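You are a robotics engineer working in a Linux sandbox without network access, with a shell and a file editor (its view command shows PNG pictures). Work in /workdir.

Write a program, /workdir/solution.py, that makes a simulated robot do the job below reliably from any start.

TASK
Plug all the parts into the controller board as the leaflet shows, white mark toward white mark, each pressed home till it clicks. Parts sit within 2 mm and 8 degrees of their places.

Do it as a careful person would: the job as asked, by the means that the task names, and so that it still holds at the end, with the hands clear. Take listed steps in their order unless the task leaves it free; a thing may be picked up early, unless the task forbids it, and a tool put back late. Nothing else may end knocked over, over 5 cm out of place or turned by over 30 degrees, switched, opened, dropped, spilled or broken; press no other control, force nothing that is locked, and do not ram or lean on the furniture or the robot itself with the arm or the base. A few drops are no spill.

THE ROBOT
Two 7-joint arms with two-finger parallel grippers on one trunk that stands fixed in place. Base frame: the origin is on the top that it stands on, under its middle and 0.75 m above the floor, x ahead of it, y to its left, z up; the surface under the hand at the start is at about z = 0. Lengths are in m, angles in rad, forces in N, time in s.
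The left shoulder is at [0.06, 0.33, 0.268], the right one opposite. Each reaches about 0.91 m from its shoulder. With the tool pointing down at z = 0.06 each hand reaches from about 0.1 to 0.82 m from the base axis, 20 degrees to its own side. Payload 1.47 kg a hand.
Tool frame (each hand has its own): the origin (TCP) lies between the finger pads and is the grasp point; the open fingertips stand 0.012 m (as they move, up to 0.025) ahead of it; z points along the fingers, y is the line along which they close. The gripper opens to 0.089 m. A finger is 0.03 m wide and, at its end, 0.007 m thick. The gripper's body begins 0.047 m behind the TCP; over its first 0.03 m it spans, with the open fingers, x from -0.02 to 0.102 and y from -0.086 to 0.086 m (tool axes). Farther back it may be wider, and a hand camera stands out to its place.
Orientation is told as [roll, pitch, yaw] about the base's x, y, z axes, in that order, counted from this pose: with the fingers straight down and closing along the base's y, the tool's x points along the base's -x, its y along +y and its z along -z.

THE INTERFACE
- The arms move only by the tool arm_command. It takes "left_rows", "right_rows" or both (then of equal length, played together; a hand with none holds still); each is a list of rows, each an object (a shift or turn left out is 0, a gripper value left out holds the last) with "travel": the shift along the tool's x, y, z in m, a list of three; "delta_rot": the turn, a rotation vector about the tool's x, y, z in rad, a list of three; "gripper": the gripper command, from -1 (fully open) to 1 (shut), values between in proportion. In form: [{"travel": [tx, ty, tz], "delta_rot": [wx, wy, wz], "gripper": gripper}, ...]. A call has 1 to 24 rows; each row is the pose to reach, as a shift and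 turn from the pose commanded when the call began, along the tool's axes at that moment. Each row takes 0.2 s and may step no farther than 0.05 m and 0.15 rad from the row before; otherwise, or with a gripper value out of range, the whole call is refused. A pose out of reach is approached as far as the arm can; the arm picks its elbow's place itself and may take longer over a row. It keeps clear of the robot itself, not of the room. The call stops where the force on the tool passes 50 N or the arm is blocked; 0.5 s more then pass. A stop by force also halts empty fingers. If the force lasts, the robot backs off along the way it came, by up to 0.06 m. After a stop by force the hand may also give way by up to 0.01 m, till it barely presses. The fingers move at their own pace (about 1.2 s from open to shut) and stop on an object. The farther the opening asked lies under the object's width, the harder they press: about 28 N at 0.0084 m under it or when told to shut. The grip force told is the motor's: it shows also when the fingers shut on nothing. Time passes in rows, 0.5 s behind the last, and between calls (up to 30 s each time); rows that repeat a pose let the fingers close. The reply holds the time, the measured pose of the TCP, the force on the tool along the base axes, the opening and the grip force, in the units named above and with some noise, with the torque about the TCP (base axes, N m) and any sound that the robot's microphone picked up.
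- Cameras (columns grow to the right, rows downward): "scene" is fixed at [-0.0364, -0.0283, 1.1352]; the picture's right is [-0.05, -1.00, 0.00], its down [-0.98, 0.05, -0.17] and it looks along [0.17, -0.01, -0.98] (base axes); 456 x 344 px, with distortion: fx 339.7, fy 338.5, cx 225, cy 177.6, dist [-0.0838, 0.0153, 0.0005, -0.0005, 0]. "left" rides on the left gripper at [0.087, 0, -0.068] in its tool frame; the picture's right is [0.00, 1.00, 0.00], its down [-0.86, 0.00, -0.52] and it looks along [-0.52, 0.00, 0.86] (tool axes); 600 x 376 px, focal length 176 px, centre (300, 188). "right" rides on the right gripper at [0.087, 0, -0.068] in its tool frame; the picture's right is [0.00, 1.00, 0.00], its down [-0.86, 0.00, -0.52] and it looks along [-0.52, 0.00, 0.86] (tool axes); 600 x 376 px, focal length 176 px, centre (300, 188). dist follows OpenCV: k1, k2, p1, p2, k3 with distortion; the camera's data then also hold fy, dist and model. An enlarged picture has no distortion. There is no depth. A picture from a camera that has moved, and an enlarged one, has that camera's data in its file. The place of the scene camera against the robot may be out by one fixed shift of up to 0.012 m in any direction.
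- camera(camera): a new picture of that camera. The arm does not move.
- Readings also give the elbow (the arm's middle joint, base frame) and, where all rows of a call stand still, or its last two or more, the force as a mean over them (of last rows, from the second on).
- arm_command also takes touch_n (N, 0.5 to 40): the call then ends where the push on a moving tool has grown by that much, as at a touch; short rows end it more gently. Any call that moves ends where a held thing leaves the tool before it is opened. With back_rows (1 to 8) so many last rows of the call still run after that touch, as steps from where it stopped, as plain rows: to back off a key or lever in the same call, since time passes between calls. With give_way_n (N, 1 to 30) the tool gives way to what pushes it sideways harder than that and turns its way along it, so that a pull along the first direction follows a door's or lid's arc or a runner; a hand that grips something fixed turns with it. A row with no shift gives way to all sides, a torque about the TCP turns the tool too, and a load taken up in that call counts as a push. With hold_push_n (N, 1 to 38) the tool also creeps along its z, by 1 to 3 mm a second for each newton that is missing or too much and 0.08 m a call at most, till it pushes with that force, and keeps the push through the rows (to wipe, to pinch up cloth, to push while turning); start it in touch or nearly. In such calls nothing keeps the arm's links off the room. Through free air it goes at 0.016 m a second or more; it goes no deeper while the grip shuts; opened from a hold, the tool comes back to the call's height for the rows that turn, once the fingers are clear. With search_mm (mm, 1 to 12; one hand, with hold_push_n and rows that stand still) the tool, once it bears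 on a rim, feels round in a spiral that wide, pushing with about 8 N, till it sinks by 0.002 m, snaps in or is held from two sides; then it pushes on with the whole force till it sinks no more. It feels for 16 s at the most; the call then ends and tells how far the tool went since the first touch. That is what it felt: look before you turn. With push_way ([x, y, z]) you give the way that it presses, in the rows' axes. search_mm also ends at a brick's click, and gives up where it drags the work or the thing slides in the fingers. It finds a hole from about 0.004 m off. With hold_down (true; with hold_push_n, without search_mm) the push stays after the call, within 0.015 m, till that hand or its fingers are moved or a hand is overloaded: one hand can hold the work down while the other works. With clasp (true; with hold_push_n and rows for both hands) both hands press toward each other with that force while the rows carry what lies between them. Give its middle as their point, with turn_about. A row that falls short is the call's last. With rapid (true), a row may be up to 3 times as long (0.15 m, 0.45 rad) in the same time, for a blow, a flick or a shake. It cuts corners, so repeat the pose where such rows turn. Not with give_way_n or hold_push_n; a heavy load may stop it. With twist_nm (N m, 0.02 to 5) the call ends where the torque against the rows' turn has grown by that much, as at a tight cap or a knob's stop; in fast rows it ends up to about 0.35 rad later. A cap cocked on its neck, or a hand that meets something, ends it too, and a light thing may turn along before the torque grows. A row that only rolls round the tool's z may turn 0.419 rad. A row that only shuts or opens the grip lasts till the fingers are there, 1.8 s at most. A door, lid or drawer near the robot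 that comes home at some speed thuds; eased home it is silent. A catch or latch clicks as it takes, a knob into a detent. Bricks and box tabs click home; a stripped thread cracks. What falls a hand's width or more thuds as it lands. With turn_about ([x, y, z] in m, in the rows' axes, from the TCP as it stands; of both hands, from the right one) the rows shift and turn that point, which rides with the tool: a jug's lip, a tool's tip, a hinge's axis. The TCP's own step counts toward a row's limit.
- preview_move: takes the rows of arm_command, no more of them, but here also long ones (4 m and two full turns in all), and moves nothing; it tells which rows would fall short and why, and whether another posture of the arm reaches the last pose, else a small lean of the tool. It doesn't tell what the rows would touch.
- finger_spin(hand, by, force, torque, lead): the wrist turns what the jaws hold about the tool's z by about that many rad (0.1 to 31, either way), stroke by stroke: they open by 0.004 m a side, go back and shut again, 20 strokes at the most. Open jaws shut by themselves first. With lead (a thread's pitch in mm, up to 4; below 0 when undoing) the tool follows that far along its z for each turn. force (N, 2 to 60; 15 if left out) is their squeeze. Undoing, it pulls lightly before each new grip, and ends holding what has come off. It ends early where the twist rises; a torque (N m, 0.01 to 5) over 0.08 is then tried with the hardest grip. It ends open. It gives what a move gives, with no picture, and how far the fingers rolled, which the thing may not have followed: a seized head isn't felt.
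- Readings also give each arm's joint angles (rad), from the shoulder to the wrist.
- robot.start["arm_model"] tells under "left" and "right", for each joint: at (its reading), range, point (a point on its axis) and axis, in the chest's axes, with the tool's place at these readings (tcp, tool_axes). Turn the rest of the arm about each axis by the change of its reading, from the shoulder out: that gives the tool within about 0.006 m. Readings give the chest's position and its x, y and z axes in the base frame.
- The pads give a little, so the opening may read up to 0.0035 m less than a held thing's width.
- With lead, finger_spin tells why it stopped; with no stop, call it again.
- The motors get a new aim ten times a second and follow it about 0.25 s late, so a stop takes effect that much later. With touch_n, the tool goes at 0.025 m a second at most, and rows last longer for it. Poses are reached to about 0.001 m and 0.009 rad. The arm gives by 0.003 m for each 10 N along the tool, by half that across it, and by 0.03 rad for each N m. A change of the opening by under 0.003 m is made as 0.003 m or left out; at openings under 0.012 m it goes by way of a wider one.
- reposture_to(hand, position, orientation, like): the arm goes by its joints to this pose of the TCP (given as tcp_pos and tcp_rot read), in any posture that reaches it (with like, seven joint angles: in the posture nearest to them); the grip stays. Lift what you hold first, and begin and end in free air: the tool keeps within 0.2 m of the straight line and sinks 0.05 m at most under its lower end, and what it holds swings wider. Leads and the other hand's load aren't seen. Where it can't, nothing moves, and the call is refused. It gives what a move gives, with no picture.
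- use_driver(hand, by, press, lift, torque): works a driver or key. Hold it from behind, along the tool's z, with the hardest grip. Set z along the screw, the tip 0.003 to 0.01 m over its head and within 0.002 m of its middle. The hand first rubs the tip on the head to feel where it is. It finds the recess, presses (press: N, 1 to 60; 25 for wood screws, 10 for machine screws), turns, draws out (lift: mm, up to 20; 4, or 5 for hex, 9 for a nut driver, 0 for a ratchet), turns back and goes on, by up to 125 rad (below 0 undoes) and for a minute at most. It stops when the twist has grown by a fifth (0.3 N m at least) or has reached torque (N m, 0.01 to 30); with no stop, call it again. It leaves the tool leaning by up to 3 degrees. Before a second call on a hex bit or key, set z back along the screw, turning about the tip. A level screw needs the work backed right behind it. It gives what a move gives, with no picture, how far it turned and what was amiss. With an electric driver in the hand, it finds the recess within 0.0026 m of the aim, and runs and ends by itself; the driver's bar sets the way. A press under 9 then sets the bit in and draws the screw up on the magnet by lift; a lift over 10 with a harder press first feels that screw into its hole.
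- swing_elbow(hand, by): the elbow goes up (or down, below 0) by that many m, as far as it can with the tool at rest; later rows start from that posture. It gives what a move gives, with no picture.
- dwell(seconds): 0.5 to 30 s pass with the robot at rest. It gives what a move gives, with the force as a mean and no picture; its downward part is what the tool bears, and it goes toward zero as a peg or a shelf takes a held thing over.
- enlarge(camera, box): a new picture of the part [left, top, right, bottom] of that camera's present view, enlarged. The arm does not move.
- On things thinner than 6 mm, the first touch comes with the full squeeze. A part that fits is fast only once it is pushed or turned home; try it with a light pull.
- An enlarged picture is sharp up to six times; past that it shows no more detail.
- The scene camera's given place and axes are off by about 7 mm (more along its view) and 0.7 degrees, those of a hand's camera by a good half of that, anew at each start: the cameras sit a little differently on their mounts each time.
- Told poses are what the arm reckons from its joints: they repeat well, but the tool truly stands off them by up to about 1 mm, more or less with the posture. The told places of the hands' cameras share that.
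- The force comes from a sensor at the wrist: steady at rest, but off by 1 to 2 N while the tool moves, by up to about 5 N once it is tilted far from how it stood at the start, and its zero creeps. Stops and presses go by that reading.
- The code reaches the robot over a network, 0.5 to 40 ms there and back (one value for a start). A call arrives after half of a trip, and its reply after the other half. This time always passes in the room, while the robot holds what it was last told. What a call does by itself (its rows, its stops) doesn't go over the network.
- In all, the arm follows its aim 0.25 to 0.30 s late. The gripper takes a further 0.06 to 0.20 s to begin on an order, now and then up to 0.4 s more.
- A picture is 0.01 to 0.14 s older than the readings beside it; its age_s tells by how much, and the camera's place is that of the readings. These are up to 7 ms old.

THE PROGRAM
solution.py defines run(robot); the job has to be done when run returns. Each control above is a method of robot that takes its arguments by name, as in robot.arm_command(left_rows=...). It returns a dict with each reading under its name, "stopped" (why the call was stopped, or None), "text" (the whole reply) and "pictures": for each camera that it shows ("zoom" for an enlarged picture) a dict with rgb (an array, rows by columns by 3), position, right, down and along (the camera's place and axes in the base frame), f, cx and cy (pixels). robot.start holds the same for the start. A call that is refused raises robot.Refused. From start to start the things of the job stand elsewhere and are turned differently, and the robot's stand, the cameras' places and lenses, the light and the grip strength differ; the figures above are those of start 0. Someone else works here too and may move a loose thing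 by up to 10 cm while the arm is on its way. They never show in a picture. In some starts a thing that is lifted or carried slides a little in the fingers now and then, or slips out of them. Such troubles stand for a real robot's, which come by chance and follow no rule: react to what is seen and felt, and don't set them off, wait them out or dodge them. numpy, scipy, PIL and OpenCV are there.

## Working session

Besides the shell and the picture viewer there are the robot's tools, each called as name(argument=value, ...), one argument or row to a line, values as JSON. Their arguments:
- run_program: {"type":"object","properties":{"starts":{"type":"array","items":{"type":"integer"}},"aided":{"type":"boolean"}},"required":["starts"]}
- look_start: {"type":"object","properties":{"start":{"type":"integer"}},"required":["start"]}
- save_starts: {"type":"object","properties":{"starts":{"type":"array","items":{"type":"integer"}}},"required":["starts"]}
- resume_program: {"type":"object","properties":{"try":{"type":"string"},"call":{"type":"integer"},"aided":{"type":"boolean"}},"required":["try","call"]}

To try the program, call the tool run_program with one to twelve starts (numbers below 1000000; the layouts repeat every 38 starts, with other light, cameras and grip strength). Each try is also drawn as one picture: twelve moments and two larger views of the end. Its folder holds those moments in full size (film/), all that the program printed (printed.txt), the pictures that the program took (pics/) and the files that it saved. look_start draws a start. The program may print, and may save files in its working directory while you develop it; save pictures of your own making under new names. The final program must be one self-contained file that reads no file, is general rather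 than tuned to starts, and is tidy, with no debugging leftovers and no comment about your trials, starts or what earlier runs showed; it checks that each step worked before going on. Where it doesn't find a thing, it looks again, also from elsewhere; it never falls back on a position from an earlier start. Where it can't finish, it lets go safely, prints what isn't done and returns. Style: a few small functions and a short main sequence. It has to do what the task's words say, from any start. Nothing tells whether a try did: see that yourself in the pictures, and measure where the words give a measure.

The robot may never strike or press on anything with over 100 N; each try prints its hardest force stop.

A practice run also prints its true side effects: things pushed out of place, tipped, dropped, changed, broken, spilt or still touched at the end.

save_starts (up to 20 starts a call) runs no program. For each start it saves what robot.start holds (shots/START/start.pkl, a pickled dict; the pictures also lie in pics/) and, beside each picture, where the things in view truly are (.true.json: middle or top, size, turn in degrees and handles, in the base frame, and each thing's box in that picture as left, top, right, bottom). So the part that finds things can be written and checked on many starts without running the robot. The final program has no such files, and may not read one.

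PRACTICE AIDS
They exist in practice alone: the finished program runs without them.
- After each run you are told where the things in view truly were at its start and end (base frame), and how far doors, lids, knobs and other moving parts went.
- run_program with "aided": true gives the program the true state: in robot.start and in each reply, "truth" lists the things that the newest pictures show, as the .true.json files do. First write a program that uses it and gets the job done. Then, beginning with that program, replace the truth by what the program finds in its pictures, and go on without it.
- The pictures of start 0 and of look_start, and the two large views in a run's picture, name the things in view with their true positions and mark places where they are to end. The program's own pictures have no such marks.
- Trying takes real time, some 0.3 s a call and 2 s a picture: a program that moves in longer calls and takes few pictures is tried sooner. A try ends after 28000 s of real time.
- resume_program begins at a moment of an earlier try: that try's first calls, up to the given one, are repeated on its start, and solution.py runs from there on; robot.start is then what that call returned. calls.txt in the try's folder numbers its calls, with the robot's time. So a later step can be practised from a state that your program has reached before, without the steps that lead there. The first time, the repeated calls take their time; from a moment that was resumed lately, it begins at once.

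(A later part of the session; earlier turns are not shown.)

run_program(
  starts=[39,43,52,55,58,61,66,49],
  aided=true,
)

```text
start 39: the program ran to its end; ended at 2141 s after 1081 calls; force stops 0; side effects: none; picture: runs/024_start39/film.png
truly, at the start (base frame, m): plug-in relay middle [0.371, 0.224, 0.016], turned -173.0 degrees; plug-in relay middle [0.303, 0.207, 0.016], turned 87.0 degrees; plug-in relay middle [0.432, -0.291, 0.016], turned 66.0 degrees; smoothing capacitor middle [0.397, -0.178, 0.016], turned -163.0 degrees; two-way terminal plug middle [0.381, 0.317, 0.013], turned -54.0 degrees; three-way terminal plug middle [0.282, 0.306, 0.013], turned 95.0 degrees; four-way terminal plug middle [0.436, -0.418, 0.008], turned 174.0 degrees; yellow plug-in fuse middle [0.443, -0.163, 0.01], turned 164.0 degrees; red plug-in fuse middle [0.172, -0.313, 0.005], turned 92.0 degrees; motor driver module middle [0.211, 0.38, 0.013], turned 136.0 degrees; motor driver module middle [0.171, 0.34, 0.008], turned -109.0 degrees; processor module middle [0.096, -0.143, 0.008], turned -176.0 degrees; plug-in buzzer middle [0.404, -0.356, 0.015], turned 94.0 degrees; display module middle [0.24, 0.214, 0.014], turned -11.0 degrees; orange pointer knob middle [0.133, -0.252, 0.009], turned -82.0 degrees; orange pointer knob middle [0.379, 0.409, 0.014], turned -106.0 degrees
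truly, at the end (base frame, m): plug-in relay middle [0.354, 0.03, 0.038], turned -90.0 degrees; plug-in relay middle [0.354, 0.13, 0.038], turned -90.0 degrees; plug-in relay middle [0.354, 0.08, 0.038], turned -90.0 degrees; smoothing capacitor middle [0.356, -0.035, 0.038], turned -89.0 degrees; smoothing capacitor middle [0.356, -0.09, 0.038], turned -91.0 degrees; two-way terminal plug middle [0.41, 0.13, 0.033], turned -90.0 degrees; three-way terminal plug middle [0.41, 0.08, 0.033], turned -90.0 degrees; four-way terminal plug middle [0.41, 0.025, 0.033], turned -90.0 degrees; yellow plug-in fuse middle [0.41, -0.038, 0.036], turned 90.0 degrees; red plug-in fuse middle [0.41, -0.092, 0.036], turned 90.0 degrees; motor driver module middle [0.301, 0.13, 0.032], turned -90.0 degrees; motor driver module middle [0.301, 0.08, 0.032], turned -90.0 degrees; processor module middle [0.301, -0.002, 0.029], turned -90.0 degrees; plug-in buzzer middle [0.301, -0.09, 0.03], turned 156.0 degrees; display module middle [0.25, 0.1, 0.03], turned -90.0 degrees; orange pointer knob middle [0.252, -0.075, 0.035], turned -90.0 degrees
the motor driver was not gripped
the motor driver was not gripped
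the motor driver was not gripped

start 43: the program ran to its end; ended at 1723 s after 947 calls; force stops 0; side effects: none; picture: runs/024_start43/film.png
truly, at the start (base frame, m): plug-in relay middle [0.443, 0.454, 0.016], turned 71.0 degrees; plug-in relay middle [0.349, 0.433, 0.016], turned -113.0 degrees; plug-in relay middle [0.321, -0.03, 0.016], turned -118.0 degrees; smoothing capacitor middle [0.433, 0.033, 0.016], turned -56.0 degrees; smoothing capacitor middle [0.285, -0.14, 0.016], turned 77.0 degrees; two-way terminal plug middle [0.388, 0.59, 0.013], turned 77.0 degrees; three-way terminal plug middle [0.271, 0.547, 0.013], turned 1.0 degrees; four-way terminal plug middle [0.405, -0.041, 0.013], turned -94.0 degrees; yellow plug-in fuse middle [0.496, 0.131, 0.005], turned -120.0 degrees; red plug-in fuse middle [0.073, -0.135, 0.005], turned 115.0 degrees; motor driver module middle [0.29, 0.653, 0.008], turned 165.0 degrees; motor driver module middle [0.233, 0.621, 0.013], turned 147.0 degrees; processor module middle [0.115, 0.048, 0.008], turned 62.0 degrees; plug-in buzzer middle [0.364, -0.095, 0.015], turned 26.0 degrees; display module middle [0.159, 0.122, 0.01], turned -161.0 degrees; orange pointer knob middle [0.245, -0.07, 0.014], turned -90.0 degrees
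truly, at the end (base frame, m): plug-in relay middle [0.351, 0.232, 0.038], turned -89.0 degrees; plug-in relay middle [0.35, 0.282, 0.039], turned -89.0 degrees; plug-in relay middle [0.35, 0.332, 0.038], turned -88.0 degrees; smoothing capacitor middle [0.354, 0.112, 0.038], turned -90.0 degrees; smoothing capacitor middle [0.354, 0.167, 0.038], turned -89.0 degrees; two-way terminal plug middle [0.406, 0.332, 0.033], turned -89.0 degrees; three-way terminal plug middle [0.407, 0.282, 0.033], turned -90.0 degrees; four-way terminal plug middle [0.407, 0.228, 0.033], turned -89.0 degrees; yellow plug-in fuse middle [0.408, 0.164, 0.036], turned -89.0 degrees; red plug-in fuse middle [0.408, 0.11, 0.036], turned 90.0 degrees; motor driver module middle [0.298, 0.281, 0.032], turned -90.0 degrees; motor driver module middle [0.297, 0.331, 0.032], turned -89.0 degrees; processor module middle [0.298, 0.199, 0.029], turned -89.0 degrees; plug-in buzzer middle [0.299, 0.111, 0.03], turned -36.0 degrees; display module middle [0.246, 0.301, 0.03], turned -89.0 degrees; orange pointer knob middle [0.249, 0.196, 0.035], turned -89.0 degrees
a part has slipped out of the fingers
a part has slipped out of the fingers

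start 52: the program ran to its end; ended at 1814 s after 980 calls; force stops 0; side effects: none; picture: runs/024_start52/film.png
truly, at the start (base frame, m): plug-in relay middle [0.419, 0.203, 0.016], turned -99.0 degrees; plug-in relay middle [0.355, 0.206, 0.016], turned -57.0 degrees; plug-in relay middle [0.368, -0.332, 0.016], turned -169.0 degrees; smoothing capacitor middle [0.373, -0.17, 0.016], turned -23.0 degrees; smoothing capacitor middle [0.316, -0.31, 0.016], turned -37.0 degrees; two-way terminal plug middle [0.385, 0.38, 0.013], turned -120.0 degrees; three-way terminal plug middle [0.22, 0.412, 0.013], turned -59.0 degrees; four-way terminal plug middle [0.526, -0.388, 0.008], turned 123.0 degrees; yellow plug-in fuse middle [0.438, -0.189, 0.01], turned 78.0 degrees; red plug-in fuse middle [0.215, -0.329, 0.01], turned 136.0 degrees; motor driver module middle [0.291, 0.421, 0.013], turned 147.0 degrees; motor driver module middle [0.36, 0.321, 0.013], turned 165.0 degrees; processor module middle [0.073, -0.16, 0.008], turned -30.0 degrees; plug-in buzzer middle [0.298, -0.253, 0.015], turned -13.0 degrees; display module middle [0.1, 0.184, 0.009], turned -94.0 degrees; orange pointer knob middle [0.229, -0.278, 0.014], turned -157.0 degrees
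truly, at the end (base frame, m): plug-in relay middle [0.35, 0.129, 0.038], turned -90.0 degrees; plug-in relay middle [0.351, 0.079, 0.038], turned -89.0 degrees; plug-in relay middle [0.351, 0.029, 0.038], turned -90.0 degrees; smoothing capacitor middle [0.354, -0.036, 0.038], turned -88.0 degrees; smoothing capacitor middle [0.354, -0.091, 0.038], turned -93.0 degrees; two-way terminal plug middle [0.406, 0.13, 0.033], turned -90.0 degrees; three-way terminal plug middle [0.407, 0.08, 0.033], turned -90.0 degrees; four-way terminal plug middle [0.407, 0.025, 0.033], turned -90.0 degrees; yellow plug-in fuse middle [0.408, -0.038, 0.036], turned 91.0 degrees; red plug-in fuse middle [0.408, -0.092, 0.036], turned 91.0 degrees; motor driver module middle [0.297, 0.129, 0.032], turned -89.0 degrees; motor driver module middle [0.298, 0.079, 0.032], turned -89.0 degrees; processor module middle [0.298, -0.003, 0.029], turned -90.0 degrees; plug-in buzzer middle [0.299, -0.091, 0.03], turned 15.0 degrees; display module middle [0.247, 0.098, 0.03], turned -89.0 degrees; orange pointer knob middle [0.25, -0.077, 0.035], turned -89.0 degrees
the 4-way plug was not gripped
a part has slipped out of the fingers

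start 55: the program ran to its end; ended at 2239 s after 1129 calls; force stops 0; side effects: none; picture: runs/024_start55/film.png
truly, at the start (base frame, m): plug-in relay middle [0.365, 0.185, 0.022], turned -90.0 degrees; plug-in relay middle [0.28, 0.185, 0.022], turned -90.0 degrees; plug-in relay middle [0.334, -0.468, 0.011], turned 179.0 degrees; smoothing capacitor middle [0.342, -0.256, 0.016], turned -113.0 degrees; smoothing capacitor middle [0.289, -0.361, 0.016], turned 111.0 degrees; two-way terminal plug middle [0.429, 0.248, 0.008], turned -2.0 degrees; four-way terminal plug middle [0.344, -0.309, 0.013], turned -165.0 degrees; yellow plug-in fuse middle [0.444, -0.023, 0.005], turned -152.0 degrees; red plug-in fuse middle [0.187, -0.43, 0.011], turned 147.0 degrees; processor module middle [0.211, -0.247, 0.013], turned -7.0 degrees; plug-in buzzer middle [0.38, -0.382, 0.015], turned -110.0 degrees; display module middle [0.166, 0.22, 0.014], turned -108.0 degrees; orange pointer knob middle [0.198, -0.353, 0.014], turned -34.0 degrees; controller leaflet middle [0.565, -0.21, 0.133], turned -90.0 degrees; controller board middle [0.28, -0.03, 0.02], turned -90.0 degrees; controller kit tray middle [0.28, -0.03, 0.007], turned -90.0 degrees
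truly, at the end (base frame, m): plug-in relay middle [0.302, 0.029, 0.038], turned -89.0 degrees; plug-in relay middle [0.301, 0.079, 0.038], turned -89.0 degrees; plug-in relay middle [0.302, -0.021, 0.038], turned -89.0 degrees; smoothing capacitor middle [0.305, -0.086, 0.038], turned -89.0 degrees; smoothing capacitor middle [0.306, -0.141, 0.038], turned -92.0 degrees; two-way terminal plug middle [0.357, 0.08, 0.033], turned -89.0 degrees; three-way terminal plug middle [0.358, 0.03, 0.033], turned -90.0 degrees; four-way terminal plug middle [0.358, -0.025, 0.033], turned -89.0 degrees; yellow plug-in fuse middle [0.359, -0.089, 0.036], turned 91.0 degrees; red plug-in fuse middle [0.36, -0.143, 0.037], turned -89.0 degrees; motor driver module middle [0.248, 0.078, 0.032], turned -89.0 degrees; motor driver module middle [0.249, 0.028, 0.032], turned -89.0 degrees; processor module middle [0.25, -0.054, 0.029], turned -89.0 degrees; plug-in buzzer middle [0.251, -0.142, 0.03], turned -36.0 degrees; display module middle [0.197, 0.048, 0.03], turned -89.0 degrees; orange pointer knob middle [0.202, -0.127, 0.035], turned -90.0 degrees
a part has slipped out of the fingers
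a part has slipped out of the fingers

start 58: the program ran to its end; ended at 1937 s after 1064 calls; force stops 0; side effects: none; picture: runs/024_start58/film.png
truly, at the start (base frame, m): plug-in relay middle [0.504, 0.092, 0.011], turned 163.0 degrees; plug-in relay middle [0.322, 0.213, 0.016], turned 139.0 degrees; plug-in relay middle [0.443, -0.374, 0.016], turned -110.0 degrees; smoothing capacitor middle [0.425, -0.189, 0.016], turned -82.0 degrees; smoothing capacitor middle [0.287, -0.311, 0.016], turned 2.0 degrees; two-way terminal plug middle [0.438, 0.421, 0.013], turned 105.0 degrees; three-way terminal plug middle [0.36, 0.323, 0.013], turned 157.0 degrees; four-way terminal plug middle [0.327, -0.232, 0.013], turned -178.0 degrees; yellow plug-in fuse middle [0.494, -0.017, 0.005], turned -48.0 degrees; red plug-in fuse middle [0.207, -0.352, 0.011], turned 82.0 degrees; motor driver module middle [0.339, 0.458, 0.008], turned 28.0 degrees; motor driver module middle [0.226, 0.395, 0.013], turned -36.0 degrees; processor module middle [0.037, -0.121, 0.008], turned -75.0 degrees; plug-in buzzer middle [0.344, -0.346, 0.015], turned 31.0 degrees; display module middle [0.245, 0.235, 0.014], turned -90.0 degrees; orange pointer knob middle [0.226, -0.28, 0.014], turned -30.0 degrees
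truly, at the end (base frame, m): plug-in relay middle [0.353, 0.03, 0.038], turned -89.0 degrees; plug-in relay middle [0.352, 0.08, 0.038], turned -89.0 degrees; plug-in relay middle [0.351, 0.13, 0.038], turned -89.0 degrees; smoothing capacitor middle [0.356, -0.09, 0.038], turned -89.0 degrees; smoothing capacitor middle [0.355, -0.035, 0.038], turned -90.0 degrees; two-way terminal plug middle [0.407, 0.131, 0.033], turned -89.0 degrees; three-way terminal plug middle [0.408, 0.081, 0.033], turned -89.0 degrees; four-way terminal plug middle [0.409, 0.026, 0.033], turned -89.0 degrees; yellow plug-in fuse middle [0.409, -0.037, 0.036], turned 89.0 degrees; red plug-in fuse middle [0.41, -0.091, 0.036], turned 91.0 degrees; motor driver module middle [0.299, 0.08, 0.032], turned -89.0 degrees; motor driver module middle [0.298, 0.13, 0.032], turned -89.0 degrees; processor module middle [0.3, -0.002, 0.029], turned -89.0 degrees; plug-in buzzer middle [0.301, -0.09, 0.03], turned 139.0 degrees; display module middle [0.248, 0.099, 0.03], turned -89.0 degrees; orange pointer knob middle [0.252, -0.076, 0.035], turned -89.0 degrees
a part has slipped out of the fingers
a part has slipped out of the fingers
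a part has slipped out of the fingers
a part has slipped out of the fingers
a part has slipped out of the fingers
a part has slipped out of the fingers

start 61: the program ran to its end; ended at 1895 s after 1032 calls; force stops 0; side effects: none; picture: runs/024_start61/film.png
truly, at the start (base frame, m): plug-in relay middle [0.494, 0.161, 0.011], turned -160.0 degrees; plug-in relay middle [0.33, 0.335, 0.022], turned -90.0 degrees; plug-in relay middle [0.488, -0.186, 0.011], turned 86.0 degrees; smoothing capacitor middle [0.415, -0.095, 0.023], turned -90.0 degrees; smoothing capacitor middle [0.256, -0.34, 0.011], turned -114.0 degrees; two-way terminal plug middle [0.422, 0.453, 0.013], turned 82.0 degrees; three-way terminal plug middle [0.344, 0.438, 0.013], turned 32.0 degrees; four-way terminal plug middle [0.415, -0.231, 0.013], turned -23.0 degrees; yellow plug-in fuse middle [0.332, -0.056, 0.01], turned -24.0 degrees; red plug-in fuse middle [0.204, -0.313, 0.009], turned -4.0 degrees; motor driver module middle [0.293, 0.385, 0.013], turned 43.0 degrees; motor driver module middle [0.292, 0.516, 0.013], turned -38.0 degrees; processor module middle [0.113, -0.082, 0.008], turned 34.0 degrees; plug-in buzzer middle [0.353, -0.168, 0.015], turned 9.0 degrees; display module middle [0.158, 0.268, 0.01], turned -146.0 degrees; orange pointer knob middle [0.115, -0.216, 0.009], turned -139.0 degrees
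truly, at the end (base frame, m): plug-in relay middle [0.354, 0.181, 0.038], turned -90.0 degrees; plug-in relay middle [0.354, 0.231, 0.038], turned -90.0 degrees; plug-in relay middle [0.354, 0.131, 0.038], turned -90.0 degrees; smoothing capacitor middle [0.356, 0.066, 0.038], turned -91.0 degrees; smoothing capacitor middle [0.356, 0.011, 0.038], turned -88.0 degrees; two-way terminal plug middle [0.41, 0.231, 0.033], turned -90.0 degrees; three-way terminal plug middle [0.41, 0.181, 0.033], turned -90.0 degrees; four-way terminal plug middle [0.41, 0.126, 0.033], turned -90.0 degrees; yellow plug-in fuse middle [0.41, 0.063, 0.036], turned 90.0 degrees; red plug-in fuse middle [0.41, 0.009, 0.037], turned 89.0 degrees; motor driver module middle [0.301, 0.231, 0.032], turned -90.0 degrees; motor driver module middle [0.301, 0.181, 0.032], turned -90.0 degrees; processor module middle [0.301, 0.099, 0.029], turned -90.0 degrees; plug-in buzzer middle [0.301, 0.011, 0.03], turned -54.0 degrees; display module middle [0.25, 0.201, 0.03], turned -90.0 degrees; orange pointer knob middle [0.252, 0.096, 0.035], turned -89.0 degrees

start 66: the program ran to its end; ended at 1766 s after 929 calls; force stops 0; side effects: none; picture: runs/024_start66/film.png
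truly, at the start (base frame, m): plug-in relay middle [0.339, 0.034, 0.016], turned 163.0 degrees; plug-in relay middle [0.499, -0.114, 0.011], turned 146.0 degrees; plug-in relay middle [0.447, -0.566, 0.016], turned -106.0 degrees; smoothing capacitor middle [0.415, -0.395, 0.023], turned -90.0 degrees; smoothing capacitor middle [0.328, -0.493, 0.016], turned -17.0 degrees; two-way terminal plug middle [0.373, 0.13, 0.013], turned 110.0 degrees; three-way terminal plug middle [0.327, 0.207, 0.013], turned 9.0 degrees; four-way terminal plug middle [0.371, -0.543, 0.013], turned 75.0 degrees; yellow plug-in fuse middle [0.495, -0.297, 0.005], turned 95.0 degrees; red plug-in fuse middle [0.206, -0.522, 0.011], turned 68.0 degrees; motor driver module middle [0.3, 0.156, 0.013], turned 76.0 degrees; motor driver module middle [0.326, 0.262, 0.008], turned 77.0 degrees; processor module middle [0.232, -0.411, 0.013], turned -83.0 degrees; plug-in buzzer middle [0.374, -0.453, 0.015], turned -126.0 degrees; orange pointer knob middle [0.118, -0.497, 0.009], turned 156.0 degrees; orange pointer knob middle [0.432, 0.15, 0.014], turned -125.0 degrees
truly, at the end (base frame, m): plug-in relay middle [0.355, -0.069, 0.038], turned -90.0 degrees; plug-in relay middle [0.355, -0.169, 0.038], turned -90.0 degrees; plug-in relay middle [0.355, -0.119, 0.038], turned -90.0 degrees; smoothing capacitor middle [0.357, -0.234, 0.038], turned -91.0 degrees; smoothing capacitor middle [0.357, -0.289, 0.039], turned -89.0 degrees; two-way terminal plug middle [0.411, -0.069, 0.033], turned -90.0 degrees; three-way terminal plug middle [0.411, -0.119, 0.033], turned -90.0 degrees; four-way terminal plug middle [0.411, -0.174, 0.033], turned -90.0 degrees; yellow plug-in fuse middle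 [0.411, -0.237, 0.036], turned 90.0 degrees; red plug-in fuse middle [0.412, -0.291, 0.036], turned 90.0 degrees; motor driver module middle [0.302, -0.069, 0.032], turned -90.0 degrees; motor driver module middle [0.302, -0.119, 0.032], turned -90.0 degrees; processor module middle [0.302, -0.201, 0.029], turned -90.0 degrees; plug-in buzzer middle [0.303, -0.289, 0.03], turned -133.0 degrees; display module middle [0.251, -0.1, 0.03], turned -90.0 degrees; orange pointer knob middle [0.253, -0.205, 0.035], turned -90.0 degrees
a part has slipped out of the fingers
a part has slipped out of the fingers

start 49: the program ran to its end; ended at 1972 s after 1048 calls; force stops 0; side effects: none; picture: runs/024_start49/film.png
truly, at the start (base frame, m): plug-in relay middle [0.322, 0.208, 0.016], turned 159.0 degrees; plug-in relay middle [0.282, 0.254, 0.016], turned -23.0 degrees; plug-in relay middle [0.439, -0.281, 0.011], turned -95.0 degrees; smoothing capacitor middle [0.334, -0.185, 0.016], turned -49.0 degrees; smoothing capacitor middle [0.214, -0.282, 0.016], turned -26.0 degrees; two-way terminal plug middle [0.405, 0.323, 0.013], turned -11.0 degrees; three-way terminal plug middle [0.293, 0.339, 0.013], turned -127.0 degrees; four-way terminal plug middle [0.378, -0.344, 0.013], turned -85.0 degrees; yellow plug-in fuse middle [0.435, -0.013, 0.009], turned 79.0 degrees; red plug-in fuse middle [0.124, -0.233, 0.009], turned -35.0 degrees; motor driver module middle [0.259, 0.422, 0.013], turned -20.0 degrees; motor driver module middle [0.218, 0.353, 0.013], turned -129.0 degrees; processor module middle [0.105, 0.059, 0.008], turned -78.0 degrees; plug-in buzzer middle [0.35, -0.258, 0.015], turned -141.0 degrees; display module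 middle [0.035, 0.138, 0.009], turned 124.0 degrees; orange pointer knob middle [0.169, -0.292, 0.014], turned -107.0 degrees
truly, at the end (base frame, m): plug-in relay middle [0.302, 0.132, 0.038], turned -90.0 degrees; plug-in relay middle [0.302, 0.032, 0.038], turned -90.0 degrees; plug-in relay middle [0.302, 0.082, 0.038], turned -90.0 degrees; smoothing capacitor middle [0.304, -0.033, 0.038], turned -94.0 degrees; smoothing capacitor middle [0.304, -0.088, 0.038], turned -89.0 degrees; two-way terminal plug middle [0.358, 0.132, 0.033], turned -90.0 degrees; three-way terminal plug middle [0.358, 0.082, 0.033], turned -90.0 degrees; four-way terminal plug middle [0.358, 0.027, 0.033], turned -90.0 degrees; yellow plug-in fuse middle [0.358, -0.036, 0.036], turned 90.0 degrees; red plug-in fuse middle [0.358, -0.09, 0.036], turned 91.0 degrees; motor driver module middle [0.249, 0.132, 0.032], turned -90.0 degrees; motor driver module middle [0.249, 0.082, 0.032], turned -90.0 degrees; processor module middle [0.249, 0.0, 0.029], turned -90.0 degrees; plug-in buzzer middle [0.249, -0.088, 0.03], turned -53.0 degrees; display module middle [0.198, 0.102, 0.03], turned -90.0 degrees; orange pointer knob middle [0.2, -0.073, 0.035], turned -90.0 degrees
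the yellow fuse was not gripped
```

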